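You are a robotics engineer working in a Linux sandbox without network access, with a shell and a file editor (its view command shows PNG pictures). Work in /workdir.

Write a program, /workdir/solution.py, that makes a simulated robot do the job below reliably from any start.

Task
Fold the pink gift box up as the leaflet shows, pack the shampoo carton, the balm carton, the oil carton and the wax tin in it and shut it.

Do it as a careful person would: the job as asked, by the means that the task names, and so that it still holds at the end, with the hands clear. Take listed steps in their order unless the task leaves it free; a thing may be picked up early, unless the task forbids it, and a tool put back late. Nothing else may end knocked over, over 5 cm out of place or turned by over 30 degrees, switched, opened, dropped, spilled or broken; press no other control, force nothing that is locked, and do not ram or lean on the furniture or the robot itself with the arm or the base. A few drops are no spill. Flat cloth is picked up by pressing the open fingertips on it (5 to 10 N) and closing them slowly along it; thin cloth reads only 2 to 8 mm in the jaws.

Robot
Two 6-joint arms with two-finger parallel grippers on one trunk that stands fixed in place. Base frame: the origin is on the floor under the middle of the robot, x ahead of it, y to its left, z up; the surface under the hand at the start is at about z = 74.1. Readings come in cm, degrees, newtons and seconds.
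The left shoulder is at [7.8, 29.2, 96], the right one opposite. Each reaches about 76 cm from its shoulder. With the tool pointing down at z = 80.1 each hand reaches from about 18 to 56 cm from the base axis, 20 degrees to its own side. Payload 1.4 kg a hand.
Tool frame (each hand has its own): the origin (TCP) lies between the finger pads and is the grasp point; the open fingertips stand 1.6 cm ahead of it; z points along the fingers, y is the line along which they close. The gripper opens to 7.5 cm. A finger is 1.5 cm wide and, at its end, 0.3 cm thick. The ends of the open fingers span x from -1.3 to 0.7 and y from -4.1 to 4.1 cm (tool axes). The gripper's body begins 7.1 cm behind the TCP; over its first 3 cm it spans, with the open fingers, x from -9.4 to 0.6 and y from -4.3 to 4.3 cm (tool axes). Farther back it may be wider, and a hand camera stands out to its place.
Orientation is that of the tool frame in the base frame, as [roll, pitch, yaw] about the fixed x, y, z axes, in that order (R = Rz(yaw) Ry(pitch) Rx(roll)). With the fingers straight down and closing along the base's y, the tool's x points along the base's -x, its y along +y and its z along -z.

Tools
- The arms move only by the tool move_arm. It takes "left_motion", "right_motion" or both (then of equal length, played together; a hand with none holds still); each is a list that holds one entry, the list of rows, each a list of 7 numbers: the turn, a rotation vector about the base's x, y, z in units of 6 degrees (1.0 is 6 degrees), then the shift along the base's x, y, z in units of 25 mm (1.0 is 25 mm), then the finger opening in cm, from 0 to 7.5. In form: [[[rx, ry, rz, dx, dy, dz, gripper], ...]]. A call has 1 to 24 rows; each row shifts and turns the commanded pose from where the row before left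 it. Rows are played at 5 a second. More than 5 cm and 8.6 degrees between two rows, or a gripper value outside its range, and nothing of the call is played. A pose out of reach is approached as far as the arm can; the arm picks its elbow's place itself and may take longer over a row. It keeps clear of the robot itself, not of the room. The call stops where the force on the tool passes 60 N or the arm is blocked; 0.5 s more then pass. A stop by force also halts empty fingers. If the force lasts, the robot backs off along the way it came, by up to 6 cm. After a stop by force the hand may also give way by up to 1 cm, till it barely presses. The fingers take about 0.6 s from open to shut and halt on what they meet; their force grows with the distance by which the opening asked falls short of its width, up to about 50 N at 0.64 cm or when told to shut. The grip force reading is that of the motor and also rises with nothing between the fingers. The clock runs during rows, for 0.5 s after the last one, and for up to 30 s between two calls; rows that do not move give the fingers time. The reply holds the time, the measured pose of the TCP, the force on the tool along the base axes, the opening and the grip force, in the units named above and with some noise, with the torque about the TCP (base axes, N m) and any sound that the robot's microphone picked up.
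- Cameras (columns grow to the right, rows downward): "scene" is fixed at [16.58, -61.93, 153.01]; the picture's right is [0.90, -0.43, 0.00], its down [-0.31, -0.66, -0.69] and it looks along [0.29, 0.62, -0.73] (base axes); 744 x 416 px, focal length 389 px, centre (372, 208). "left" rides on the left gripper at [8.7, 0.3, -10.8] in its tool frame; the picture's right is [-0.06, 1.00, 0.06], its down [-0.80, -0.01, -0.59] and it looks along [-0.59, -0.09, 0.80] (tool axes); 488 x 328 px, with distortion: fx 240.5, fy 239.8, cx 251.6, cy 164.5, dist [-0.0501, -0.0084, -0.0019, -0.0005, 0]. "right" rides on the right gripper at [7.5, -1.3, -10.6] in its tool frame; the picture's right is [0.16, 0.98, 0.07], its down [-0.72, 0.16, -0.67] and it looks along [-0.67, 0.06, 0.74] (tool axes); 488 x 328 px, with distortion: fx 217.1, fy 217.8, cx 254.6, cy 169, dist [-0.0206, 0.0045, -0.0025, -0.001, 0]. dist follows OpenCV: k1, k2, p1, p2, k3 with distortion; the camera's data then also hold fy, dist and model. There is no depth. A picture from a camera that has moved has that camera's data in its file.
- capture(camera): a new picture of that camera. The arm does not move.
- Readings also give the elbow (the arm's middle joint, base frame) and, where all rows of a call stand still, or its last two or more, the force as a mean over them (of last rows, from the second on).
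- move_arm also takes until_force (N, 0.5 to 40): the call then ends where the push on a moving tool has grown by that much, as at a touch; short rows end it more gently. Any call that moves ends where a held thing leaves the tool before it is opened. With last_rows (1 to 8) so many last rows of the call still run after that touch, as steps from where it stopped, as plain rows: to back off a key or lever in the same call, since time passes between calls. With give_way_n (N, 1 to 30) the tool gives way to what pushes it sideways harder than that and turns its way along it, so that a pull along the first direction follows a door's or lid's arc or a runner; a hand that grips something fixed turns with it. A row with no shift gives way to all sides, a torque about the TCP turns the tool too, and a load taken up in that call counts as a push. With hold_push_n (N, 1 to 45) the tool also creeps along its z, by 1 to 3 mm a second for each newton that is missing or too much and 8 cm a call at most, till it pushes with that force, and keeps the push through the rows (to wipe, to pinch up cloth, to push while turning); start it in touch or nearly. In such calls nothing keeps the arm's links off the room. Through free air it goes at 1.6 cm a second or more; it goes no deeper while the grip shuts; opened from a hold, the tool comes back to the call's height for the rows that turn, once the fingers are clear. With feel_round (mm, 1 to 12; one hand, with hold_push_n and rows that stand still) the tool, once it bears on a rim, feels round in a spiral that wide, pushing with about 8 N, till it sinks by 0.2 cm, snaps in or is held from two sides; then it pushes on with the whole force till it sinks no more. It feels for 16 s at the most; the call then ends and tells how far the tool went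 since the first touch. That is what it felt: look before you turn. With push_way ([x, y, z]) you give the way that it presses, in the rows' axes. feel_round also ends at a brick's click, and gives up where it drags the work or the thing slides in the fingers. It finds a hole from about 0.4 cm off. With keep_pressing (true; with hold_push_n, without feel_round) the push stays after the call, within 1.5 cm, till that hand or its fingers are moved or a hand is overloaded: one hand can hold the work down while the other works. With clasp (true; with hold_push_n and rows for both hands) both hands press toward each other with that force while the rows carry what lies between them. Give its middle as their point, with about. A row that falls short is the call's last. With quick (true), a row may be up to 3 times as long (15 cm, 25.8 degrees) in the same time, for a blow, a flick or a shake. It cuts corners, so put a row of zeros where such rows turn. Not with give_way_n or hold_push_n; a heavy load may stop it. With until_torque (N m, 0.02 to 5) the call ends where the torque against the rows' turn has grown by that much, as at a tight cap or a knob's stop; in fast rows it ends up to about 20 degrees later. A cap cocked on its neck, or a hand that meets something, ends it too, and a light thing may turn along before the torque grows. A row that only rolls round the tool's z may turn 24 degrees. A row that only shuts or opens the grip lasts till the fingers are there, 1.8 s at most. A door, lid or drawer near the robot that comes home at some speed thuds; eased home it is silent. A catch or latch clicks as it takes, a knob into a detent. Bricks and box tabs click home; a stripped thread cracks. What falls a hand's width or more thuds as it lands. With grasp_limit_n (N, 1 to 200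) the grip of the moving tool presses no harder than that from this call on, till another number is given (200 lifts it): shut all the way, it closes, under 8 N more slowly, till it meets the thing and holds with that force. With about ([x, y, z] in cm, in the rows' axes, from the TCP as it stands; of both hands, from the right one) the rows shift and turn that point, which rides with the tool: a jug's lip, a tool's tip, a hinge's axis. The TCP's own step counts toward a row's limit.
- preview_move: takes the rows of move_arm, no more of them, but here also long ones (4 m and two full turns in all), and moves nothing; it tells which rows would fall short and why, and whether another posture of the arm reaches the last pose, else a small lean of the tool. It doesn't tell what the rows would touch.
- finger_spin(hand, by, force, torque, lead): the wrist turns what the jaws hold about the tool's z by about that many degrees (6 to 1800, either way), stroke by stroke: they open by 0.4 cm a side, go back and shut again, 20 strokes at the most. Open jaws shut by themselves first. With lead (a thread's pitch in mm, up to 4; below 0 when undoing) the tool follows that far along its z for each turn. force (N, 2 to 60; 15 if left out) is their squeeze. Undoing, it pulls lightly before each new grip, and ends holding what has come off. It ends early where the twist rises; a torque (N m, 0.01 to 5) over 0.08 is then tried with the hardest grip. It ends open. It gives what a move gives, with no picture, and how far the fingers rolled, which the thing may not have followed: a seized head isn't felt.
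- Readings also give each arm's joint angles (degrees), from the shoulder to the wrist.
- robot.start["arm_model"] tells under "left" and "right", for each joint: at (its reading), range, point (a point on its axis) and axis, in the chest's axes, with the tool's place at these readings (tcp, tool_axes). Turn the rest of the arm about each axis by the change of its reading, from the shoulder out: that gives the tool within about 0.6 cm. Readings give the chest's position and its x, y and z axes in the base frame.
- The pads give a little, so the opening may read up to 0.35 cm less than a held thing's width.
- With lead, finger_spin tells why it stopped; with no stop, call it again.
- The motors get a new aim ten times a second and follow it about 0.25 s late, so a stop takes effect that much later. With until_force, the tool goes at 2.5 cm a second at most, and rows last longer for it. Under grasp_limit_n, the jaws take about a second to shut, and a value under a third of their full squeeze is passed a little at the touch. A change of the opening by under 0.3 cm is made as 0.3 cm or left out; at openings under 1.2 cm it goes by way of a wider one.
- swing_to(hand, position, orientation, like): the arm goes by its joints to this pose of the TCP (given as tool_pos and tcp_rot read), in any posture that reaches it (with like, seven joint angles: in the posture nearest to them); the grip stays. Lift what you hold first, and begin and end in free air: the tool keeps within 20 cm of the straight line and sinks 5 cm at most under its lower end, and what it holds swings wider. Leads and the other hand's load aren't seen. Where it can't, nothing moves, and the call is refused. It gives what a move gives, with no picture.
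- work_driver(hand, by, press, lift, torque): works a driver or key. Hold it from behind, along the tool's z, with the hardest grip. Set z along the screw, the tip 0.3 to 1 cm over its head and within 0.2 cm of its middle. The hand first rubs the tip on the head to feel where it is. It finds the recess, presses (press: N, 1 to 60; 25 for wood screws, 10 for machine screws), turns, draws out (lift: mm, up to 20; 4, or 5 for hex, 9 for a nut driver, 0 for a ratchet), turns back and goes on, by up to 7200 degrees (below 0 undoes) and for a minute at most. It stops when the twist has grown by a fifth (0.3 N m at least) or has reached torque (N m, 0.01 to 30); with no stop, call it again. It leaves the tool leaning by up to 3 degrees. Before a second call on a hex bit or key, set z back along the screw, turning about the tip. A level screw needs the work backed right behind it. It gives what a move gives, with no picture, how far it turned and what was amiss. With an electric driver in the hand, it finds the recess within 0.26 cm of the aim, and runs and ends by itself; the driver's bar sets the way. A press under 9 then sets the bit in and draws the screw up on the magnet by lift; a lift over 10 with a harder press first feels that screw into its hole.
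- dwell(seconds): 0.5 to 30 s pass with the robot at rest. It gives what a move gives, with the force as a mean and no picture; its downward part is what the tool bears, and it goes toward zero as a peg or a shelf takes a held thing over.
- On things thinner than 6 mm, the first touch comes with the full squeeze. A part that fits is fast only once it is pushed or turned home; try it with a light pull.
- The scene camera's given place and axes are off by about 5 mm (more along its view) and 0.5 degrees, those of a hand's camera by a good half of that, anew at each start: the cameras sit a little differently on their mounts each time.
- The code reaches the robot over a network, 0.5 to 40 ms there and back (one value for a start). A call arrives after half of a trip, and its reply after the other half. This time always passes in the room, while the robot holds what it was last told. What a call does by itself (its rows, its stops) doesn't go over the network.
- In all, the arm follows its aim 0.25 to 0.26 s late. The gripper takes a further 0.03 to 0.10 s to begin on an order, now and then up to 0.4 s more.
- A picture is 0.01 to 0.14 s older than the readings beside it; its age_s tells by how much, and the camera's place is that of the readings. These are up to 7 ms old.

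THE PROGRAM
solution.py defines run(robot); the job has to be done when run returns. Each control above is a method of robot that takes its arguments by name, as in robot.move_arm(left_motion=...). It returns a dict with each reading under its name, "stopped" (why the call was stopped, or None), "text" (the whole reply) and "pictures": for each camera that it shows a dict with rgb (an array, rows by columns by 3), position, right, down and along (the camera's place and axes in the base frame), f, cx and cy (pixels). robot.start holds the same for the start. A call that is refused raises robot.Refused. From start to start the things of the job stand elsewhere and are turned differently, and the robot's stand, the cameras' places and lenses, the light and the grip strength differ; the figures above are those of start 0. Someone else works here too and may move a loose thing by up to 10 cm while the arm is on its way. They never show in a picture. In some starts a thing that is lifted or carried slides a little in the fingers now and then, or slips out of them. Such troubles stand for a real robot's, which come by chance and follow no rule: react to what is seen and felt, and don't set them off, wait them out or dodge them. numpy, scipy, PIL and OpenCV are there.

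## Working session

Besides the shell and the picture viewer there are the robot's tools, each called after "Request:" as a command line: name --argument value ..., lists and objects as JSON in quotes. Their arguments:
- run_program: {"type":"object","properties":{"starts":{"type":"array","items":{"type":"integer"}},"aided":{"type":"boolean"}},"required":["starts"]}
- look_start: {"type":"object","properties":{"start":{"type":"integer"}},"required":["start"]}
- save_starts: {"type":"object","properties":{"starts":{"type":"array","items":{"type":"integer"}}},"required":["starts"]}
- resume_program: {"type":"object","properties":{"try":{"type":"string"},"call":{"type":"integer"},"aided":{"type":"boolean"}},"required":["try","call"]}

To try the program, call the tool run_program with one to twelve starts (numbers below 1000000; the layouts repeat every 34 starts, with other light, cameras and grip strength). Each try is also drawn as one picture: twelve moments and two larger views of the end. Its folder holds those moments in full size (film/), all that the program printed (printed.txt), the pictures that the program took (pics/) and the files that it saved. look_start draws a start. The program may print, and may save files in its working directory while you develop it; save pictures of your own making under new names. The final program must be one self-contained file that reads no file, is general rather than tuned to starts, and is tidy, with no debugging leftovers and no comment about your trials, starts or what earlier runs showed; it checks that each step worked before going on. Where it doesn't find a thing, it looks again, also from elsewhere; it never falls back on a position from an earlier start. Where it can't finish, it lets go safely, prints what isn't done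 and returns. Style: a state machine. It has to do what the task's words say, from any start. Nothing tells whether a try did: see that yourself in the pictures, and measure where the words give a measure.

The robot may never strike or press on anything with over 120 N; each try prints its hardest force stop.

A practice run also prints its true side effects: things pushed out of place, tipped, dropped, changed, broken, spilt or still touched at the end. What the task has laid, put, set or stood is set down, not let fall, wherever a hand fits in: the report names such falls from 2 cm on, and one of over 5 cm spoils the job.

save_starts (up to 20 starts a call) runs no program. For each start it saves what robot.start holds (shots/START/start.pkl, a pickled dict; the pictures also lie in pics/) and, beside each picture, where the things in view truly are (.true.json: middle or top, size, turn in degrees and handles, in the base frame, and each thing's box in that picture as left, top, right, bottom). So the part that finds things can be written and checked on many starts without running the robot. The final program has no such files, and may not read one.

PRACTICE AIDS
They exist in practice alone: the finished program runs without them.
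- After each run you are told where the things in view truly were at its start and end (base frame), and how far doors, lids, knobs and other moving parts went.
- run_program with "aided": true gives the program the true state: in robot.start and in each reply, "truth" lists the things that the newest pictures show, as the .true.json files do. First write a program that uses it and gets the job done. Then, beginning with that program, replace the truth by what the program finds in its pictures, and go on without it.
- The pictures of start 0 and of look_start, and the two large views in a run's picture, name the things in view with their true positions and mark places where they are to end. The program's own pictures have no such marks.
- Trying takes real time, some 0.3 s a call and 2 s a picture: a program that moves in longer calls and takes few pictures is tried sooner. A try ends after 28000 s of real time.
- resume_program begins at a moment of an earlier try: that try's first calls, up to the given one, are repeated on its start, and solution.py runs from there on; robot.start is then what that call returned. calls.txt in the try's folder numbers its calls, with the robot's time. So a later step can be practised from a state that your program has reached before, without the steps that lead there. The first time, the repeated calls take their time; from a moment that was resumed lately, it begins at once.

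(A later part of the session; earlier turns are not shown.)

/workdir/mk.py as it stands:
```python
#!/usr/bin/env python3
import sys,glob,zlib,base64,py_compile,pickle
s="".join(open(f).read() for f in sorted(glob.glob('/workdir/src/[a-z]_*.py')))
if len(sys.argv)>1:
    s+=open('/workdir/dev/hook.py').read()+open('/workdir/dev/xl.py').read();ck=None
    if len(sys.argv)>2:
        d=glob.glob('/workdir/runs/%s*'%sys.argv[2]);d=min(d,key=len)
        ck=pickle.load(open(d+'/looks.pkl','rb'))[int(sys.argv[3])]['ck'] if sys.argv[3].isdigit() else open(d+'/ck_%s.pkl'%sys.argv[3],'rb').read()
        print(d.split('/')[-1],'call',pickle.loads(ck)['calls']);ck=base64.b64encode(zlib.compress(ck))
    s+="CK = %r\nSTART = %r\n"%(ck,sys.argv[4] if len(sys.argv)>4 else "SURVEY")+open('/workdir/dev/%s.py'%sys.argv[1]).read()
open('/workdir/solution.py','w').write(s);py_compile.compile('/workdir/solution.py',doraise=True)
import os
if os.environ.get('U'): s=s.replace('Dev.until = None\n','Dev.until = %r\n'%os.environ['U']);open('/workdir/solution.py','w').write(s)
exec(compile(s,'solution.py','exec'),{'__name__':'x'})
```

```bash
cd /workdir && ./mk.py && wc -l src/*.py solution.py && cat src/f_fold.py
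```

```text
   193 src/a_geom.py
   120 src/b_blank.py
   159 src/c_view.py
   265 src/d_world.py
    80 src/e_goods.py
   348 src/e_rig.py
   531 src/f_fold.py
   213 src/g_pack.py
   293 src/h_job.py
    53 src/i_run.py
  2255 solution.py
  4510 total


# ---------------------------------------------------------------- folding

OUTER, INNER = 1, -1


def fingertip(lean, across):
    """The lowest point of a fingertip when the hand leans so far toward its camera."""
    return np.array([0.475 * np.sign(lean) - 0.075, across, 1.6])


class Stance(namedtuple("Stance", "world hand crease along turn lean")):
    """A hand that closes across a crease. Places are given as x (out from the crease) and z (over the table)."""

    def frame(self):
        return self.world.box() @ crease_frame(self.crease)

    def point(self, finger, grip):
        return fingertip(self.lean, -np.sign(self.turn) * finger * grip / 2)

    def step(self, x, z, tilt, grip, finger=OUTER, force=(0, 0)):
        """A positive tilt raises the outer finger."""
        F, point = self.frame(), self.point(finger, grip)
        R = F[:3, :3] @ rot(EY, -tilt) @ rot(EZ, self.turn) @ DOWN @ rot(EY, -self.lean)
        return Step(tool_at(R, apply(F, (x, self.along, z)), point), grip, F[:3, :3] @ (force[0], 0, force[1]), point)

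    def where(self, arm, finger=OUTER):
        return apply(inv(self.frame()) @ arm.place(), self.point(finger, arm.width))[::2]

    def as_aimed(self, arm):
        """This stance, at that place along the crease where the arm aims now."""
        return self._replace(along=apply(inv(self.frame()) @ fk(arm.hand, arm.aim + arm.error()), self.point(0, 0))[1])

    def polar(self, panel, y):
        """How far from the crease, and at which angle, this place on a panel's middle line now is."""
        x, _, z = apply(inv(self.frame()) @ self.world.poses()[panel], (0, y, MID))
        return np.hypot(x, z - MID), heading((x, z - MID))

    def shove(self, x, aside=0.0):
        """The shut fingertips grazing the table, so far aside along the crease."""
        return self._replace(along=self.along + aside).step(x, 0, -8, 0.2, INNER, (0, -1.5))

    def astride(self, z, grip):
        """The fingertips at this height on either side of the standing wall."""
        return self.step(-0.35 if self.crease == "front" else 4 * cos(self.world.angle(self.crease)), z, 0, grip, 0)

    def pinch(self, x, tilt, width, press, squeeze=0.0):
        """The inner finger presses on the card at x, and the jaws are told to shut to less than this width."""
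        return self.step(x, BOARD, tilt, width, INNER, (0, -press))._replace(grip=width - squeeze)

    def bend(self, x, radius, angle, press):
        """A pinch whose outer fingertip is behind a flap at this angle, so far from its crease."""
        across = behind(radius, angle) - (x, BOARD)
        step = self.step(x, BOARD, heading(across), norm(across), INNER, (-np.interp(angle, (115, 150), (0, 0.3 * press)), -press))
        return step._replace(point=self.point(np.interp(angle, (110, 160), (-1, 0)), step.grip))

    def scoop(self, length, angle, push=0.0, overlap=1.8):
        """The slanted outer finger under the edge of a flap at this angle, and later behind it."""
        steep = max(angle, 65)
        x, z = behind(length, angle) - overlap * ray(steep)
        inward = -np.interp(steep - angle, (0, 25), (0, push))
        return self.step(x, max(z, 0.1), -25, 3.0, force=(inward * cos(angle), inward * sin(angle)))

    def heave(self, length, angle, push=0.0):
        """The slanted, shut fingers under the lid or the back wall, and 2 cm past this place on it."""
        tilt = np.interp(angle, (5, 20, 48, 76), (-40, -62, -62, -40))
        steep = max(angle, 106 + tilt)
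        x, z = behind(length, angle) - 2 * ray(steep)
        return self.step(x, max(z, 0.3), tilt, 0.2, INNER, (-push * sin(angle), push * cos(angle)))

    def lower(self, angle, push=0.0, brace=0.0):
        """The inner finger on the lid, at this angle to the upright back wall; the outer one closes in behind the wall."""
        place = behind(5.6, 90 + angle) + (0, WALL)
        across = (np.interp(angle, (40, 64), (2.5, MID)), 3.8) - place
        return self.step(*place, max(heading(across), -40), min(norm(across), WIDE), INNER,
                         (-brace - push * cos(angle), -push * sin(angle)))

    def tuck(self, lid, flap, push=0.0, down=0.0):
        """From the front, the shut fingertips on the face of the lid's flap, when lid and flap are at these angles."""
        T = self.world.poses(changes={"lid": lid + 90 - self.world.angle("back"), "flap": flap})["flap"]
        x, _, z = apply(inv(self.frame()) @ T, PANELS["flap"].crease + (0, 2.8, -0.3))
        return self.step(x, z, -40, 0.2, INNER, (-push, -push * cos(lid) - down))

    def stop(self, x, z, down=0.0):
        """The shut fingertips before the front wall, slanted out of the lid's way."""
        return self.step(x, z, -32, 0.2, INNER, (0, -down))

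    def flush(self, rise, down=0.0):
        """The outer fingertip over the rim, and the inner one over the shut lid."""
        return self.step(-0.4, TOP + rise, 0, 1.8, OUTER, (0, -down))

    def clamp(self, wall, tilt, grip, radius=WALL - 0.25, down=0.0):
        """The jaws over the inner wall and the rim, with their tips on the front wall when that is at this angle."""
        return self.step(*(radius * ray(wall) + (0, MID)), tilt, grip, 0, (0, -down))

    def sweep(self, wall, over, push=0.0, outside=0.0):
        """The inner fingertip on the inner wall, at this angle to the front wall at that; the outer one trails low."""
        x, z = WALL * ray(wall) + 0.66 * ray(wall + 62) + behind(3.0, wall + over)
        return self.step(x + outside, max(z, 4.3), -42, 5.5, INNER, (-push, 0))

    def roll(self, over, down):
        """The outer fingertip on the upright front wall, and the inner one on the inner wall at this angle to it."""
        outer = np.array([MID, np.interp(over, (90, 150), (2.7, 2.0))])
        across = outer - (-0.5, WALL + 0.3) - behind(3.3, 88 + over)
        return self.step(*outer, min(heading(across), 0), norm(across), OUTER, (-4, -down))

    def sleeve(self, z, grip, down=0.0, tilt=0):
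        """The jaws over the upright front wall, down to this height. A tilt draws the inner wall downward."""
        slant = (WALL - z) * sin(0.7 * tilt)
        return self.step(MID + slant, z, tilt, max(grip, 1 + slant), OUTER, (0, -down))._replace(grip=grip)


def behind(radius, angle):
    """The place on the outer face of a flap at this angle, so far from its crease."""
    return np.array([radius * cos(angle) + MID * sin(angle), MID + radius * sin(angle) - MID * cos(angle)])


class Astride(namedtuple("Astride", "world hand ear turn skew lean")):
    """A hand astride a side wall at an ear. Places are given from the ear's crease: inward, and along the wall."""

    def step(self, finger, inward, along, z, grip, tilt=0, force=(0, 0)):
        """That finger's leading corner at this place; a tilt lowers the outer finger."""
        box, signs = self.world.box(), -np.sign(PANELS[self.ear].crease) * (1, 1, 0)
        R = rot(EY, -signs[0] * tilt) @ rot(EZ, self.turn + self.skew) @ DOWN @ rot(EY, -self.lean)
        point = fingertip(0.5 - self.fin_leads(), -finger * np.sign(R[0, 1]) * signs[0] * grip / 2)
        place = signs * (inward - HALF_X, along - 7.82, 0) + z * EZ
        return Step(box @ tool_at(R, place, point), grip, box[:3, :3] @ (signs * (*force, 0)), point)

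    def fin_leads(self):
        return int(self.turn * PANELS[self.ear].crease[1] < 0)

    def poke(self, angle, push=0.0):
        """The outer fingertip low behind the ear, where it does not tip the side wall."""
        inward, along = (4.4 * sin(angle), -4.4 * cos(angle)) if angle > 0 else (6 * sin(angle), -4.4)
        return self.step(OUTER, inward, along, 1.3, np.clip(2.8 - inward, 3.5, WIDE), 18,
                         (push * cos(angle), push * sin(angle)))

    def swing(self, angle, push=0.0, outside=1.6):
        """The inner finger behind the ear's top edge, and the other one so far outside the wall."""
        lead = 2.5 * np.tan(RAD * (42 - self.lean if self.fin_leads() else self.lean))
        inward, along = 3.5 * sin(angle) - MID * cos(angle), -3.5 * cos(angle) - MID * sin(angle)
        return self.step(INNER, inward, along - lead, 2.2, inward + outside, 0, (push * cos(angle), push * sin(angle)))


class Hold(namedtuple("Hold", "world hand place turn lean grip")):
    """Fingertips that press the box to the table."""

    def step(self, force=(0, 0, 0)):
        box, point = self.world.box(), fingertip(self.lean, 0)
        R = box[:3, :3] @ rot(EZ, self.turn) @ DOWN @ rot(EY, -self.lean)
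        return Step(tool_at(R, apply(box, self.place), point), self.grip, force, point)


def flap_length(name):
    outline = PANELS[name].outline
    return apply(inv(crease_frame(name)), np.column_stack([outline, np.zeros(len(outline))]))[:, 0].max()


class Folder(Rig):
    """The ways of bending the card."""

    def stances(self, crease, alongs, leans=(-12, -3, 4, 12, 19, 26)):
        for hand, along, turn, lean in itertools.product(HANDS, alongs, (90, -90), leans):
            yield 0.02 * abs(lean - 4) + 0.06 * abs(along - alongs[0]), Stance(self.world, hand, crease, along, turn, lean)

    def holds(self, places, blocks=(), z=BOARD, grip=6.0, leans=(-20, 3, 20, 35), force=22):
        """Ranked ways of pressing on the box at these places, of which the first is liked best."""
        options = []
        for hand, place, turn, lean in itertools.product(HANDS, places, range(0, 360, 30), leans):
            hold = Hold(self.world, hand, (*place, z), turn, lean, grip)
            options.append((0.05 * norm(np.subtract(place, places[0])) + 0.012 * abs(lean), hand,
                            [hold.step(-force * EZ), hold.step().raised(7.5 - z)], hold))
        return self.rank(options, self.standing() + list(blocks), True)

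    def press(self, hold, force):
        arm = self.arms[hold.hand]
        arm.settle(hold.step().raised(1))
        if arm.miss(hold.step())[2] > 1.8:
            raise Setback("something is in the way of the holding hand")
        arm.go(hold.step(), hold.step(-force * EZ))
        self.world.loosen_box(0.3, 1)

    def release(self, hold):
        arm = self.arms[hold.hand]
        arm.relax()
        self.lift(hold.hand)
        self.world.loosen_box(0.8, 2)

    def take_hold(self, hold, hand, step, force):
        """One hand holds the box down, and the other waits over its first step."""
        self.travel(**{hold.hand: self.over(hold.step()), hand: self.over(step)})
        self.look_again()
        self.press(hold, force)

    def look_again(self, cameras=CAMERAS):
        """A look that also makes sure that the box still is where the step was planned for."""
        before = self.world.x[:2].copy()
        self.look(cameras)
        if norm(self.world.x[:2] - before) > 2.5:
            raise Setback("the box has been moved")

    def toll(self, place):
        """What speaks against bringing the box straight to this place (x, y, yaw): goods in the way, or the leaflet."""
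        world, gaps = self.world, []
        dots = np.reshape([good.dots() - 2 * EZ for good in world.goods.values()], (-1, 3))
        for between in np.linspace(world.x[World.PLACE], place, 5):
            with world.box_at(between):
                blocks = panel_blocks(world.poses())
            gaps.append((min(block_distance(dots, *block).min(initial=9) for block in blocks),
                         min(self.off_leaflet(corners_of(block)).min() for block in blocks)))
        return np.less(gaps, np.minimum(np.subtract(gaps[0], 0.2), 1.0)).sum(0) @ (3, 100)

    def berths(self, least):
        """Places between the arms, so far behind the table's edge at least, to which the box could be drawn."""
        world = self.world
        square = world.x[3] + wrap(heading(world.table[:, 0]) - world.x[3], 180)
        for depth, aside, turn in itertools.product(np.arange(least, 22, 3), range(-16, 17, 8), (0, -14, 14, -28, 28)):
            x = (world.table[:3, 3] @ world.table[:3, 0] + depth - aside * world.table[1, 0]) / world.table[0, 0]
            if 33 < x and (x < 41 or depth < 17):
                yield np.array([x, aside, square + turn])

    def moves(self, least):
        """Places to which the box can be brought, each with the way of doing so."""
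        if self.handles():
            yield from ((place, partial(self.drag, place)) for place in self.berths(least))
            return
        for (name, end), length, slant in itertools.product((("front", 9.8), ("back", 23.8)), (6, 12), (0, -0.45, 0.45)):
            pushes = [(cost, s.hand, [s.shove(end + 2).raised(7), s.shove(end + 2), s.shove(end - length, slant * length)], s)
                      for cost, s in self.stances(name, (6 * slant,), (-12, 4, 20, 35))]
            stance = self.best(self.rank(pushes, self.standing(), True))[1]
            if stance:
                before, after = apply(stance.frame(), [(end, stance.along, 0), (end - length, stance.along + slant * length, 0)])
                middle = after + rot(EZ, 2.2 * slant * length) @ (self.world.x[:3] - before)
                place = np.array([*middle[:2], self.world.x[3] + 2.2 * slant * length])
                if min(self.inland([before, after])) > 2 and self.inland(middle) > 8:
                    yield place, partial(self.shove, stance, end, length, slant, place)

    def arrange(self, plan, least=7.0, fair=-3.0):
        """The best plan, after bringing the box to a better place if the plan is less than fair where it is."""
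        for _ in range(3):
            here, found = self.world.x[World.PLACE], plan()
            score = found[0] - 5 * max(least - 1.5 - self.inland(self.world.x[:3]), 0)
            best = (score + 1, None)
            for place, move in sorted(self.moves(least), key=lambda m: norm((m[0] - here) * (1, 1, 0.3))) if score < fair else ():
                if best[1] and best[0] > fair + 0.5:
                    break
                toll = self.toll(place)
                if toll < min(-best[0], 100):
                    with self.world.box_at(place):
                        best = max(best, (plan()[0] - toll, move), key=lambda pair: pair[0])
            if not best[1]:
                break
            best[1]()
        else:
            found = plan()
        if found[1] is None:
            raise Setback("the hands have no room for the next step")
        return found[1:]

    def shove(self, stance, end, length, slant, place):
        """Pushes the flat blank on by one of its ends, with the fingertips grazing the table."""
        arm = self.arms[stance.hand]
        self.alone(stance.hand, stance.shove(end + 2))
        self.look_again([stance.hand, "scene"])
        arm.settle(stance.shove(end + 2).raised(1))
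        arm.go(stance.shove(end + 2), stance.shove(end - length - 1, slant * length), speed=0.6, rest=1)
< truncated lines 281-293 >
...tions = self.world, self.world.x[World.PLACE], []
        for cost, s in itertools.chain(*[self.stances(name, (0, -4, 4)) for name in self.handles()]):
            with world.box_at(place):
                room = self.room(s.hand, [s.astride(7, 3.5), s.astride(2.8, 3.5)], self.standing())[0]
            if room > -1:
                options.append((cost - self.comfort(room), s.hand, [s.astride(7, 3.5), s.astride(2.8, 3.5)], s))
        stance = self.best(self.rank(options, self.standing()))[1]
        if stance is None:
            if norm(place - here) < 6:
                raise Setback("no hand can draw the box")
            return self.drag((here + place) / 2)
        arm = self.arms[stance.hand]
        self.alone(stance.hand, stance.astride(7, 3.5))
        self.look_again([stance.hand, "scene"])
        arm.settle(stance.astride(5.8, 3.5))
        arm.go(stance.astride(2.8, 3.5), stance.astride(2.8, 0), speed=0.6, rest=2, grasp_limit_n=35)
        grasp, path = inv(arm.place()) @ world.box(), []
        for between in np.linspace(world.x[World.PLACE], place, 5):
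            with world.box_at(between):
                path.append(stance.astride(3.0, 0))
        arm.go(*path, speed=0.7, rest=1)
        box = arm.place() @ grasp
        world.x[World.PLACE] = *box[:2, 3], here[2] + wrap(heading(box[:, 0]) - here[2])
        world.loosen_box(1, 5)
        arm.relax()
        arm.go(arm.here()._replace(grip=3.5), grasp_limit_n=200)
        self.lift(stance.hand)
        self.look()

    def straddle(self, stance, x, press):
        """Presses the inner finger on the card at x with the outer one just on the table; tells at which tilt."""
        arm = self.arms[stance.hand]
        arm.glide(stance.step(x, 2.5, -4.4, WIDE, INNER))
        self.look([stance.hand])
        arm.settle(stance.step(x, 1.1, -4.4, WIDE, INNER))
        arm.go(stance.pinch(x, -4.4, WIDE, 0), stance.pinch(x, -4.4, WIDE, 5), speed=0.3)
        for tilt in np.arange(-4.4, 0, 0.7):
            arm.go(stance.pinch(x, tilt, WIDE, press))
            if arm.force @ stance.frame()[:3, 0] > -0.14 * press:
                break
        return tilt

    def crack(self, stance, length, top=26, press=28):
        """Lifts a flat flap by its edge till its crease gives. The inner finger slides, which keeps the pinch tight."""
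        arm, level = self.arms[stance.hand], self.straddle(stance, length - 7.05, press)

        def pinched(tilt, more=0.0):
            width = np.interp(tilt, (level, 12, top), (6.6, 5.6, 5.4))
            x = np.sqrt(length ** 2 - (width * sin(max(tilt + 2, 0))) ** 2) - width * cos(tilt)
            return stance.step(x, BOARD, tilt, width + more, INNER, (-0.2 * press, -press))

        arm.go(stance.pinch(length - 7.05, level, 7.2, press, 0.6), rest=1)
        arm.go(*[pinched(tilt) for tilt in (*np.arange(level, 12, 1.2), *np.linspace(13, top, 4))])
        arm.go(pinched(top, 1.0))
        self.let_go(stance, stance.where(arm, INNER)[0], top)

    def let_go(self, stance, x, tilt):
        self.arms[stance.hand].glide(stance.pinch(x, tilt, WIDE, 0), stance.step(x + 0.3, 2.5, 26, WIDE, INNER),
                                     speed=1.5, grasp_limit_n=200)
        self.world.loosen_box(0.5, 2)

    def gauge(self, stance, step=None):
        """Looks from here and from over the inner side of the crease, or the step, since one view can't tell a flap's angle."""
        arm, first = self.arms[stance.hand], self.picture(stance.hand)
        arm.glide(step or stance.step(max(stance.where(arm, INNER)[0], -3), 3, 0, WIDE, INNER))
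        self.inspect([stance.hand, "scene"], [first])

    def ratchet(self, stance, length, top, press=24):
        """Takes a flap whose edge is off the table as far over as one pinch can."""
        arm, start = self.arms[stance.hand], self.world.angle(stance.crease)
        edge = behind(length, start)
        x = max(max(edge[0], 0.3) + 0.5 - WIDE, -length - 0.8)
        level = np.interp(edge[1], (1, 2, 4), (-4, -1, 5))
        radius = min(length - 1.2, 0.15 - 0.5 * x)

        def on_edge(angle, tilt):
            return (behind(length, angle) - (x, BOARD)) @ (cos(tilt), sin(tilt))

        arm.settle(stance.step(x, 1.1, level, WIDE, INNER))
        arm.go(stance.pinch(x, level, WIDE, 0), stance.pinch(x, level, WIDE, press))
        if start < 70:
            arm.go(stance.pinch(x, level, 6.9, press, 0.8), rest=2, grasp_limit_n=0.45 * press)
            for tilt in (14, 28):
                width = arm.width - 0.6
                arm.go(stance.pinch(x, tilt, width, press, min(1.2, width - on_edge(110, 28))), speed=0.5)
            while on_edge(105, 28) < arm.width < width - 0.5:
                width = arm.width - 0.5
                arm.go(stance.pinch(x, 28, width, press, 0.8), speed=0.5, rest=1)
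        if start >= 70 or arm.width < on_edge(100, 28):
            path = [stance.bend(x, radius, angle, press) for angle in np.linspace(100, top if radius > 1.9 else 120, 6)]
            arm.go(*path, speed=0.5, rest=1, grasp_limit_n=0.7 * press)
            arm.go(*path[::-1], speed=0.5)
        arm.go(stance.pinch(x, 20, WIDE, press), speed=0.5, grasp_limit_n=200)
        self.let_go(stance, x, 20)

    def flap_options(self, name, alongs, length=None, whole=True):
        """Ranked stances for lifting a flap's edge and, if whole, for working it right over."""
        length, back = length or flap_length(name), self.world.angle("back")
        return self.rank([(cost + 2 * (s.lean < -5), s.hand, [
            s.step(length - 7, 7, 0, WIDE, INNER), s.pinch(length - 7, -4.5, WIDE, 28), s.pinch(length - 6.5, 28, 6, 26)]
            + whole * [s.bend(-length - 0.8, 0.55 + length / 2, angle, 24) for angle in (126, 170)]
            + ([self.on_lid(s, back).raised(3)] if back > 5 else []), s)
            for cost, s in self.stances(name, alongs)], self.standing(but="back" if "lid" in lineage(name) else name), True)

    def on_lid(self, stance, back):
        """The inner finger over its place on the lid, when the back wall is at this angle and the lid in proportion."""
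        world, step = self.world, stance.step(flap_length(stance.crease) - 7, 2.5, -4.4, WIDE, INNER)
        place = apply(inv(world.box()) @ step.T, step.point)
        lid = world.poses(changes={"back": back, "lid": world.angle("lid") * back / max(world.angle("back"), 1)})["lid"]
        return step._replace(T=tool_at(step.T[:3, :3], apply(lid, place), step.point)).raised(back / 12)

    def bear_down(self, stance):
        """Brings the springy lid down near the table with the inner finger."""
        world = self.world
        self.arms[stance.hand].glide(*[self.on_lid(stance, back) for back in np.linspace(world.angle("back"), 0, 4)], speed=1.2)
        for name in ("back", "lid"):
            world.expect(name, min(world.angle(name), 6), 4)

    def ear_stance(self, name):
        end = np.sign(PANELS[name].crease[1])
        places = [(x, -end * y) for x in (0, -4, 4) for y in (3, 10.5, 16)]

        def plan():
            options = []
            for hand, turn, skew, lean in itertools.product(HANDS, (90, -90), (0, -12, 12), (16, 26, 36)):
                s = Astride(self.world, hand, name, turn, skew, lean)
                steps = [s.poke(-35).raised(6), s.poke(-35), s.poke(100, 2), s.swing(30), s.swing(90, 2), s.swing(180)]
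                options.append((0.1 * abs(skew) + 0.04 * (36 - lean), hand, steps, s))
            return self.choose(self.rank(options, self.standing()), self.holds(places))

        return self.arrange(plan)

    def poke_ear(self, stance):
        arm, start = self.arms[stance.hand], min(self.world.angle(stance.ear) - 15, -30)
        arm.glide(stance.poke(start).raised(5))
        self.look([stance.hand])
        arm.settle(stance.poke(start))
        arm.go(*[stance.poke(angle, 2) for angle in range(0, 81, 20)], speed=0.6)
        arm.go(*[stance.poke(angle) for angle in (50, 20)])

    def turn_ear(self, stance, top):
        """Swings an ear in, and pinches it toward its side wall up to the top angle."""
        arm, start = self.arms[stance.hand], self.world.angle(stance.ear) - 25
        arm.glide(stance.swing(start).raised(4))
        self.look([stance.hand])
        arm.settle(stance.swing(start))
        arm.go(*[stance.swing(angle, 1.5) for angle in np.linspace(start, 110, 5)], stance.swing(130, 1.5, 0.5), speed=0.6)
        arm.go(stance.swing(145, 0, 0.1), stance.swing(top, 0, 0.1), speed=0.3, rest=2, grasp_limit_n=25)
        arm.go(stance.swing(135, 0, 0.1), *[stance.swing(angle) for angle in (110, 90, 70)], speed=0.6, grasp_limit_n=200)

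    def front_stance(self):
        def plan():
            works = self.rank([(cost, s.hand, [s.scoop(11, 0).raised(11), s.scoop(11, 0), s.scoop(9.7, 95), s.clamp(20, -35, 0, down=15),
                                               s.clamp(0, 26, 0, down=18), s.sweep(20, 55, 0, 2), s.sweep(84, 88, 3), s.sleeve(1, 1, 14),
                                               s.sleeve(10, 3)], s)
                               for cost, s in self.stances("front", (0, -2, 2))], self.standing("front"))
            return self.choose(works, self.holds([(x, y) for x in (0, -3, 3) for y in (3.5, 5)]))

        return self.arrange(plan, 7, -7.5)

    def scoop_front(self, stance):
        """Gets a finger under the lifted front edge, and raises the three front panels by it."""
        arm, length = self.arms[stance.hand], stance.polar("inner", -17.9)[0]
        arm.settle(stance.scoop(11.2, 0).raised(0.5))
        arm.go(stance.step(10.6, 0, -25, 3, force=(0, -2)))
        arm.follow([stance.scoop(length, angle, 4) for angle in range(6, 99)], 1, 8, 1.3)

    def curl_front(self, stance):
        """Clamps the inner wall and the rim and turns them together, since a stiff rim would keep the tabs from going home."""
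        arm, radius = self.arms[stance.hand], WALL
        arm.go(stance.scoop(9.7, 70), stance.clamp(52, -35, 3.5, 7.5), stance.clamp(45, -35, 3, radius), speed=0.8)
        for grip in (2.5, 1.5):
            radius += WALL - 0.25 - norm(stance.where(arm, 0) - (0, MID))
            arm.go(stance.clamp(45, -35, grip, radius), speed=0.4, rest=1)
        arm.go(stance.clamp(45, -35, 0, radius), speed=0.3, rest=3, grasp_limit_n=35)
        if not 0.13 < arm.width < 0.9:
            raise Setback("the front wall did not come up")
        arm.follow([stance.clamp(wall, -35, 0) for wall in range(45, 2, -1)], 4, 18)
        arm.go(*[stance.clamp(0, tilt, 0, down=18) for tilt in (-20, 0, 26)], speed=0.5, rest=1)
        arm.go(stance.clamp(25, 22, 0), stance.clamp(55, 22, 0), speed=0.6)
        arm.go(stance.clamp(38, 5, 3.5), stance.step(3.2, 10.5, 0, 3.5, 0), grasp_limit_n=200)

    def roll_front(self, stance):
        """Pushes the front wall upright by the inner wall, and rolls that over the ears and down."""
        arm, wall, over = self.arms[stance.hand], min(self.world.angle("front"), 55), min(self.front_roll(), 95)
        arm.glide(self.over(stance.sweep(wall, over, outside=2.2)))
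        arm.settle(stance.sweep(wall, over, outside=2.2))
        arm.go(stance.sweep(wall, over), *[stance.sweep(angle, 88, 2.5) for angle in np.linspace(max(wall + 12, 50), 84, 3)], speed=0.6)
        for over, down in ((95, 2), (115, 5), (135, 8), (152, 8)):
            arm.go(stance.roll(over, down), speed=0.3, rest=1, grasp_limit_n=20)

    def front_roll(self):
        return self.world.angle("rim") + self.world.angle("inner")

    def seat_front(self, stance):
        """Pinches the rolled wall shut. The tabs drag on the floor, less with each pinch, and then drop into the slots."""
        arm = self.arms[stance.hand]
        for squeeze in (30, 45, 50, 50, 50):
            arm.go(stance.sleeve(0.9, 3.0, 2), speed=0.4, rest=1)
            if stance.where(arm)[1] > 3.4:
                break
            arm.go(stance.sleeve(1.1, 0), speed=0.25, rest=4, grasp_limit_n=squeeze)
            if arm.width < 0.98 or self.tabs_clicked():
                break
        shut = 0.5 < arm.width < 1.3 and stance.where(arm)[1] < 3.4
        for tilt in (0, 7, 14, 20):
            if shut and not self.tabs_clicked():
                arm.go(stance.sleeve(1.1, 0.3 * (tilt == 0), 5, tilt), speed=0.3, rest=2, grasp_limit_n=22)
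        arm.go(stance.sleeve(1.1, max(arm.width, 2.5), 2), speed=0.2, rest=1)
        arm.relax()
        arm.go(stance.step(0.75, max(stance.where(arm)[1], 1.8), 0, 6.8), speed=0.5, grasp_limit_n=200)
        if not shut:
            raise Setback("the front wall did not roll over")

    def press_tabs(self, x, most):
        """Presses on the rolled wall from above, ever harder, till the tabs click."""
        hold, = self.arrange(lambda: self.best([option for option in self.holds([(x, -7.75)], z=TOP, grip=0.3, leans=(0,), force=28)
                                                if abs(sin(option[4].turn)) > 0.4]))
        arm = self.arms[hold.hand]
        self.alone(hold.hand, hold.step())
        self.look([hold.hand])
        self.press(hold, 10)
        for force in range(14, most + 1, 4):
            _, across, above = arm.miss(hold.step()) @ self.world.box()[:3, :3]
            if not self.tabs_clicked() and above > -0.7 and abs(across) < 0.55:
                arm.go(hold.step(-force * EZ), speed=0.3, rest=2)
        self.release(hold)
        self.inspect()

    def tabs_clicked(self):
        return sum(arm.clicks for arm in self.arms.values()) >= 2

    def lid_options(self, length, last):
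        return self.rank([(cost + 0.3 * abs(s.along), s.hand, [
            s.heave(length + 3, 0).raised(7), *[s.heave(length, angle) for angle in (0, 20, 48)], s.heave(8.8, 30), s.heave(8.8, 102),
            *[s.lower(angle, angle / 9) for angle in (30, 66, 90) if angle <= last]], s)
            for cost, s in self.stances("back", (0, -2, 2), (-12, 4, 20, 35))], self.standing("back"))

    def raise_lid(self, stance, panel, y):
        """Lifts the lid by its far end, slides in under it, and pushes it close to its hinge till the back wall stands."""
        arm, (length, start) = self.arms[stance.hand], stance.polar(panel, y)
        outside = stance.heave(length + 3, min(start, 40) - 3)
        arm.glide(self.over(outside))
        arm.settle(outside.raised(0.5))
        arm.go(outside._replace(force=-2 * EZ), speed=0.3)
        clear = arm.miss(outside)[2] + 0.35   # slanted fingertips would jam on the table
        arm.go(outside.raised(clear), *[stance.heave(length - 0.6, angle).raised(clear)
                                        for angle in np.linspace(min(start, 40) + 1, 48, 10)], speed=0.7)
        arm.go(stance.heave(14, 40), stance.heave(8.8, 30), speed=0.8)
        arm.go(*[stance.heave(8.8, angle, 2.5) for angle in np.linspace(40, 102, 7)], speed=0.5, rest=1)
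        self.world.loosen_box(0.6, 2)
        self.look(doubts={"back": (12, 92), "lid": (8, 64)})
```

```bash
cd /workdir && cat src/h_job.py src/i_run.py
```

```text
# ---------------------------------------------------------------- the job

FRONT_RANGES = {"front": (0, 96), "rim&inner": (0, 92)}
LID_RANGES = {"back": (0, 92), "lid": (0, 96)}


class Job(Packer):
    """The steps of the job. Each looks what is left to do, does it and checks it, or raises a Setback."""

    def survey(self):
        """Finds the blank, the table's edge and the goods, and measures the arms' errors against the blank."""
        world = self.world
        views = [self.picture(camera) for camera in CAMERAS]
        if world.find_box(views, np.arange(-180, 180, 4)) < 0.45 or world.observe(views, {}) < 0.6:
            self.park()
            raise Setback("the blank is not in view")
        for hand, (turn, height) in itertools.product(HANDS, ((-40, 13), (20, 9), (-90, 9))):
            place = (np.clip(world.x[0] - 7, 33, 38), 9 * SIDE[hand], world.x[2] + height)
            self.alone(hand, Step(tool_at(rot(EZ, turn * SIDE[hand]) @ DOWN, place), 3.0))
            views.append(self.picture(hand))
            world.sight_fingers(views[-1], self.arms[hand].width)
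            world.observe(views[-1:], {})
        self.park()
        world.find_table(views + self.look())
        self.seek_goods(KINDS, views)

    def crease(self, name, stance, top, goal):
        """Works a flap over in pinches, each up to the top angle, till it stays at the goal."""
        self.doubts = {name: (0, 102)}
        for _ in range(14):
            before = self.world.angle(name)
            if name in SIDES and before > 50:
                self.doubts = {name: (32, 96), f"front ear{name[-1]}&back ear{name[-1]}": (-44, 0)}
            if before >= goal:
                return
            if before < 7:
                self.crack(stance, flap_length(name))
            else:
                self.ratchet(stance, flap_length(name), top)
            self.gauge(stance)
            if goal - 6 < self.world.angle(name) < before + 1.5 and before > 30:
                return
        raise Setback(f"the {name.strip('+-')} does not stay up")

    def fold_side(self):
        """Folds up the side that the hands can best get at."""
        names = [name for name in SIDES if self.world.angle(name) < 77]
        if names:
            stance, = self.arrange(lambda: max((self.best(self.flap_options(name, (0, -3, 3, -6, 6))) for name in names),
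                                               key=lambda plan: plan[0]))
            name = stance.crease
            self.alone(stance.hand, stance.step(flap_length(name) - 7, 0, 0, WIDE, INNER))
            self.look_again()
            self.crease(name, stance, 172, 85)
            self.lift(stance.hand)
            self.inspect()

    def fold_ears(self):
        for name in ("front ear+", "back ear+", "front ear-", "back ear-"):
            self.doubts = {name: (-45, 102)}
            for _ in range(4):
                if self.world.angle(name) >= 84:
                    break
                stance, hold = self.ear_stance(name)
                self.take_hold(hold, stance.hand, stance.poke(-30), 15)
                if self.world.angle(name) < 35:
                    self.poke_ear(stance)
                    self.lift(stance.hand)
                    self.inspect()
                if self.world.angle(name) > 15:
                    self.turn_ear(stance, 178)
                    self.lift(stance.hand)
                self.release(hold)
                self.inspect()
            if self.world.angle(name) < 78:
                raise Setback("an ear does not stay in")

    def fold_front(self):
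        world, self.doubts = self.world, FRONT_RANGES
        if not self.tabs_clicked() and world.angle("front") < 80:
            if world.angle("front") + self.front_roll() < 18:
                stance, = self.arrange(lambda: self.best(self.flap_options("rim", (0, -1.5, 1.5), 5.07, False)))
                self.alone(stance.hand, stance.step(-2, 0, 0, WIDE, INNER))
                self.crack(stance, 5.07, 30)
                self.gauge(stance)
                self.lift(stance.hand)
            stance, hold = self.front_stance()
            outside = stance.scoop(11, 0).raised(11)
            self.take_hold(hold, stance.hand, stance.step(2, 11, 0, 3), 26)
            self.gauge(stance, outside)
            if self.front_roll() < 42:
                self.scoop_front(stance)
                self.curl_front(stance)
                self.gauge(stance, outside)
            if self.front_roll() < 38 or world.angle("front") < 20:
                raise Setback("the front wall did not come up")
            self.roll_front(stance)
            self.seat_front(stance)
            self.lift(stance.hand)
            self.release(hold)
            self.inspect()
        for x, most in ((0, 22), (-4, 26), (4, 30)):
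            if not self.tabs_clicked() and world.angle("front") >= 80:
                self.press_tabs(x, most)
        if not self.tabs_clicked():
            raise Setback("the tabs have not clicked home")
        self.doubts = {}
        for name, angle in {"front": 89.5, "rim": 80, "inner": 99}.items():
            world.expect(name, angle)
        for name in (*SIDES, "front ear+", "front ear-"):
            world.expect(name, 89.3)

    def raise_back(self):
        world = self.world
        if world.angle("flap") < 10:
            stance, = self.arrange(lambda: self.best(self.flap_options("flap", (0, -3, 3), whole=False)))
            self.alone(stance.hand, stance.step(-3, 0, 0, WIDE, INNER))
            self.crease("flap", stance, 100, 10)
            self.lift(stance.hand)

        def plan():
            raised = panel_blocks(world.poses(changes={"back": 90, "lid": 30}))
            return self.choose(self.lid_options(23.6, 0), self.holds([(0, -3), (-3, -3), (3, -3)], raised[5:7], grip=3.0))

        stance, hold = self.arrange(plan, 7, -7.5)
        arm, self.doubts = self.arms[stance.hand], LID_RANGES
        self.take_hold(hold, stance.hand, stance.heave(26.6, 0), 14)
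        self.raise_lid(stance, "flap", 32)
        stood = world.angle("back") > 70
        arm.go(stance.heave(8.8, 76), stance.heave(14, 56), stance.heave(22, 40), stance.heave(28, 25))
        self.inspect()
        self.lift(stance.hand)
        self.release(hold)
        if not stood:
            raise Setback("the back wall did not come up")

    def fold_tucks(self):
        """The wings must stand by themselves to pass the sides. The flap is to keep its spring, which holds the lid."""
        world = self.world
        for name, top, goal in (("flap", 102, 45), ("wing+", 178, 89), ("wing-", 178, 89)):
            if world.angle(name) < goal:
                stance, hold = self.arrange(lambda: self.choose(self.flap_options(name, (0, -2, 2)),
                                                                self.holds([(x, y) for x in (0, -3, 3) for y in (-3, 0)])))
                self.take_hold(hold, stance.hand, self.on_lid(stance, world.angle("back")), 12)
                self.bear_down(stance)
                self.crease(name, stance, top, goal)
                world.expect("back", 25, 5)
                self.lift(stance.hand)
                self.release(hold)
                self.doubts = LID_RANGES
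                self.inspect()

    def pack(self):
        world = self.world
        for name in [name for name in KINDS if name not in world.packed]:
            for _ in range(3):
                self.seek_goods([name])
                if name not in world.goods:
                    raise Setback(f"the {name} is not in view")
                picks = self.grasps(world.goods[name], 1.6)
                if self.best(picks)[0] > -4:
                    break
                self.draw_near(world.goods[name])
            else:
                raise Setback(f"the {name} can't be taken")

            def plan():
                pairs = itertools.product(picks, self.grasps(self.slot(world.goods[name])[0], 0))
                return max(((self.comfort(a[0]) + self.comfort(b[0] + 1) - a[1], a[4], b[4]) for a, b in pairs
                            if (a[4].hand, a[4].lean) == (b[4].hand, b[4].lean) and b[0] > 0.1),
                           key=lambda pair: pair[0], default=(-np.inf, None, None))

            take, put = self.arrange(plan, 8)
            self.pick(world.goods[name], take)
            self.stow(put)

    def lid_angle(self):
        return self.world.angle("back") + self.world.angle("lid") - 90

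    def shut(self):
        """One hand stops the box at its front while the other brings the lid down; then the first tucks the flap in."""
        world, self.doubts = self.world, LID_RANGES

        def plan():
            fronts = self.rank([(cost + 0.3 * abs(s.along), s.hand, [
                s.stop(0.6, 0.2), s.stop(4, 10), s.step(-1.5, 7, -40, 0.2, INNER), s.flush(0, 12)], s)
                for cost, s in self.stances("front", (0, -2, 2), (-12, 4, 20, 35))], self.standing("back"))
            return self.choose(self.lid_options(20, 90), fronts)

        back, front = self.arrange(plan, 13.5, -7.5)
        pusher, tucker = self.arms[back.hand], self.arms[front.hand]
        self.travel(**{back.hand: self.over(back.heave(23, 0)), front.hand: front.stop(4, 8)})
        self.look_again()
        tucker.settle(front.stop(1.5, 1))
        tucker.go(front.stop(0.6, 0.6), front.stop(0.6, 0.2, 6))
        self.raise_lid(back, "lid", 28.16)
        if world.angle("back") < 75:
            raise Setback("the back wall did not come up")
        for name in ("back ear+", "back ear-"):
            world.expect(name, 91)
        pusher.go(back.heave(8.8, 80), back.heave(8.8, 56), back.heave(12.2, 56), speed=0.8)
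        pusher.go(*[back.heave(12.2, angle, 1.5) for angle in (75, 92, 105)],
                  *[back.lower(angle, 2.2) for angle in (40, 48, 56, 66)], speed=0.5)
        tucker.relax()
        tucker.glide(front.stop(3.5, 2), front.stop(4, 9))
        aim = self.set_ajar(back, 66)
        self.tuck_flap(back.as_aimed(pusher), front, aim)
        self.press_flush(pusher, front.as_aimed(tucker))
        if not self.is_shut():
            raise Setback("the lid does not stay shut")

    def is_shut(self):
        return self.lid_angle() > 84

    def set_ajar(self, back, aim):
        """Lowers the lid till its flap hangs just over the rim, and tells at what angle the hand aims for that."""
        pusher = self.arms[back.hand]
        for _ in range(4):
            self.world.loosen_box(0.6, 2)
            self.look(doubts={"back": (88, 88), "lid": (30, 85)})
            if abs(self.lid_angle() - 66) < 3:
                break
            aim += np.clip(0.9 * (66 - self.lid_angle()), -8, 8)
            pusher.go(back.as_aimed(pusher).lower(aim, 2.2), speed=0.4)
        if abs(self.lid_angle() - 66) > 7:
            raise Setback("the lid does not come down")
        return aim

    def tuck_flap(self, back, front, aim):
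        """One hand braces the lid's hinge; the other bends the flap in and draws it down into the box."""
        world, pusher, tucker = self.world, self.arms[back.hand], self.arms[front.hand]
        tucker.settle(front.tuck(self.lid_angle(), world.angle("flap") - 10).raised(1.2))
        self.look([front.hand])
        lid, push = self.lid_angle(), 1.0
        tucker.settle(front.tuck(lid, world.angle("flap") - 15))
        for bends in ((*np.linspace(world.angle("flap"), 104, 5)[1:], 104), (104, 104)):
            for flap in bends:
                step = front.tuck(lid, flap, push)
                tucker.go(step, speed=0.4)
                push = np.clip(push + 3 * tucker.miss(step) @ front.frame()[:3, 0] + (flap < 100), 1, 11)
                pusher.go(back.lower(aim, 2.2, max(push - 2.5, 0)))
            world.loosen_box(0.4, 1)
            world.expect("lid", world.angle("lid"), 4)
            self.look(doubts={"flap": (40, 120)})
            back, front = back.as_aimed(pusher), front.as_aimed(tucker)
        if world.angle("flap") < 85:
            raise Setback("the flap does not bend in")
        for angle in np.linspace(lid, 78, 4)[1:]:
            tucker.go(front.tuck(angle, 103, push, 1), speed=0.4)
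            pusher.go(back.lower(aim + angle - lid, 2.2, max(push - 3, 0) * (angle < 78)), speed=0.3)
        tucker.go(front.tuck(75, 92), front.tuck(74, 50), speed=0.4)
        pusher.go(back.lower(85, 4), speed=0.3)

    def press_flush(self, pusher, front):
        """Presses the lid home with one finger, till the other one bears on the rim."""
        world, tucker = self.world, self.arms[front.hand]
        tucker.glide(front.stop(1, 9), front.flush(3.5))
        world.loosen_box(0.6, 2)
        world.expect("flap", 90)
        self.look(doubts={"lid": (70, 92)})
        tucker.go(front.flush(1), front.flush(0, 10), speed=0.4, rest=1)
        pusher.relax()
        pusher.glide(*[pusher.here()._replace(grip=WIDE).raised(rise) for rise in (0.4, 5)], speed=0.5)
        tucker.relax()
        self.lift(front.hand)
        world.loosen_box(0.6, 2)
        self.inspect()

    def clear_up(self):
        self.park()
        self.look(doubts=LID_RANGES)

    def recover(self):
        """Lets go gently, clears the hands, and looks how things stand."""
        for arm in self.arms.values():
            arm.relax()
        for arm in self.arms.values():
            if arm.carried and arm.width > arm.carried.size[1] - 0.9:
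                self.set_down(arm)
            arm.carried = None
            arm.go(arm.here()._replace(grip=min(arm.width + 3.5, WIDE)), speed=0.5, grasp_limit_n=200)
        for hand in sorted(HANDS, key=lambda hand: -self.arms[hand].place()[2, 3]):
            self.lift(hand)
            self.arms[hand].realign()
        self.park()
        for arm in self.arms.values():
            arm.realign()
        self.world.loosen_box(1.5, 4)
        self.look(doubts=LID_RANGES if self.world.angle("back") > 3 else self.doubts)
        if self.doubts:
            self.overlook()


# ---------------------------------------------------------------- the state machine

class State(enum.Enum):
    """The states in their order: what each is for, its step, and how often that may be tried."""
    SURVEY = ("find the blank", Job.survey, 3)
    ONE_SIDE = ("fold up one side", Job.fold_side, 4)
    OTHER_SIDE = ("fold up the other side", Job.fold_side, 4)
    EARS = ("turn in the ears", Job.fold_ears, 5)
    FRONT = ("roll the front wall over and click its tabs home", Job.fold_front, 6)
    BACK = ("fold up the back wall", Job.raise_back, 4)
    TUCKS = ("fold the wings and the flap", Job.fold_tucks, 5)
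    PACK = ("pack the goods", Job.pack, 10)
    SHUT = ("shut the lid", Job.shut, 5)
    CLEAR = ("take the hands clear", Job.clear_up, 3)
    DONE = ("", None, 0)

    def __init__(self, purpose, step, tries):
        self.purpose, self.step, self.tries = purpose, step, tries

    def onward(self):
        """This state and those after it."""
        return list(State)[list(State).index(self):]


def attempt(job, step):
    """Takes a step, and tells whether it worked."""
    try:
        step(job)
        return True
    except (Setback, job.robot.Refused) as trouble:
        print("Setback:", trouble)
        return False


def work(job, state):
    failures = dict.fromkeys(State, 0)
    while state is not State.DONE and failures[state] < state.tries:
        if not attempt(job, state.step):
            failures[state] += 1
            any(attempt(job, Job.recover) for _ in range(3))
        elif state is State.CLEAR and not job.is_shut():
            state = State.SHUT
            failures[state] += 1
        else:
            state = state.onward()[1]
    return state


def run(robot):
    left = work(Job(robot), State.SURVEY).onward()[:-1]
    print("Not done: " + "; ".join(state.purpose for state in left) if left else "The box is folded, packed and shut.")
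```

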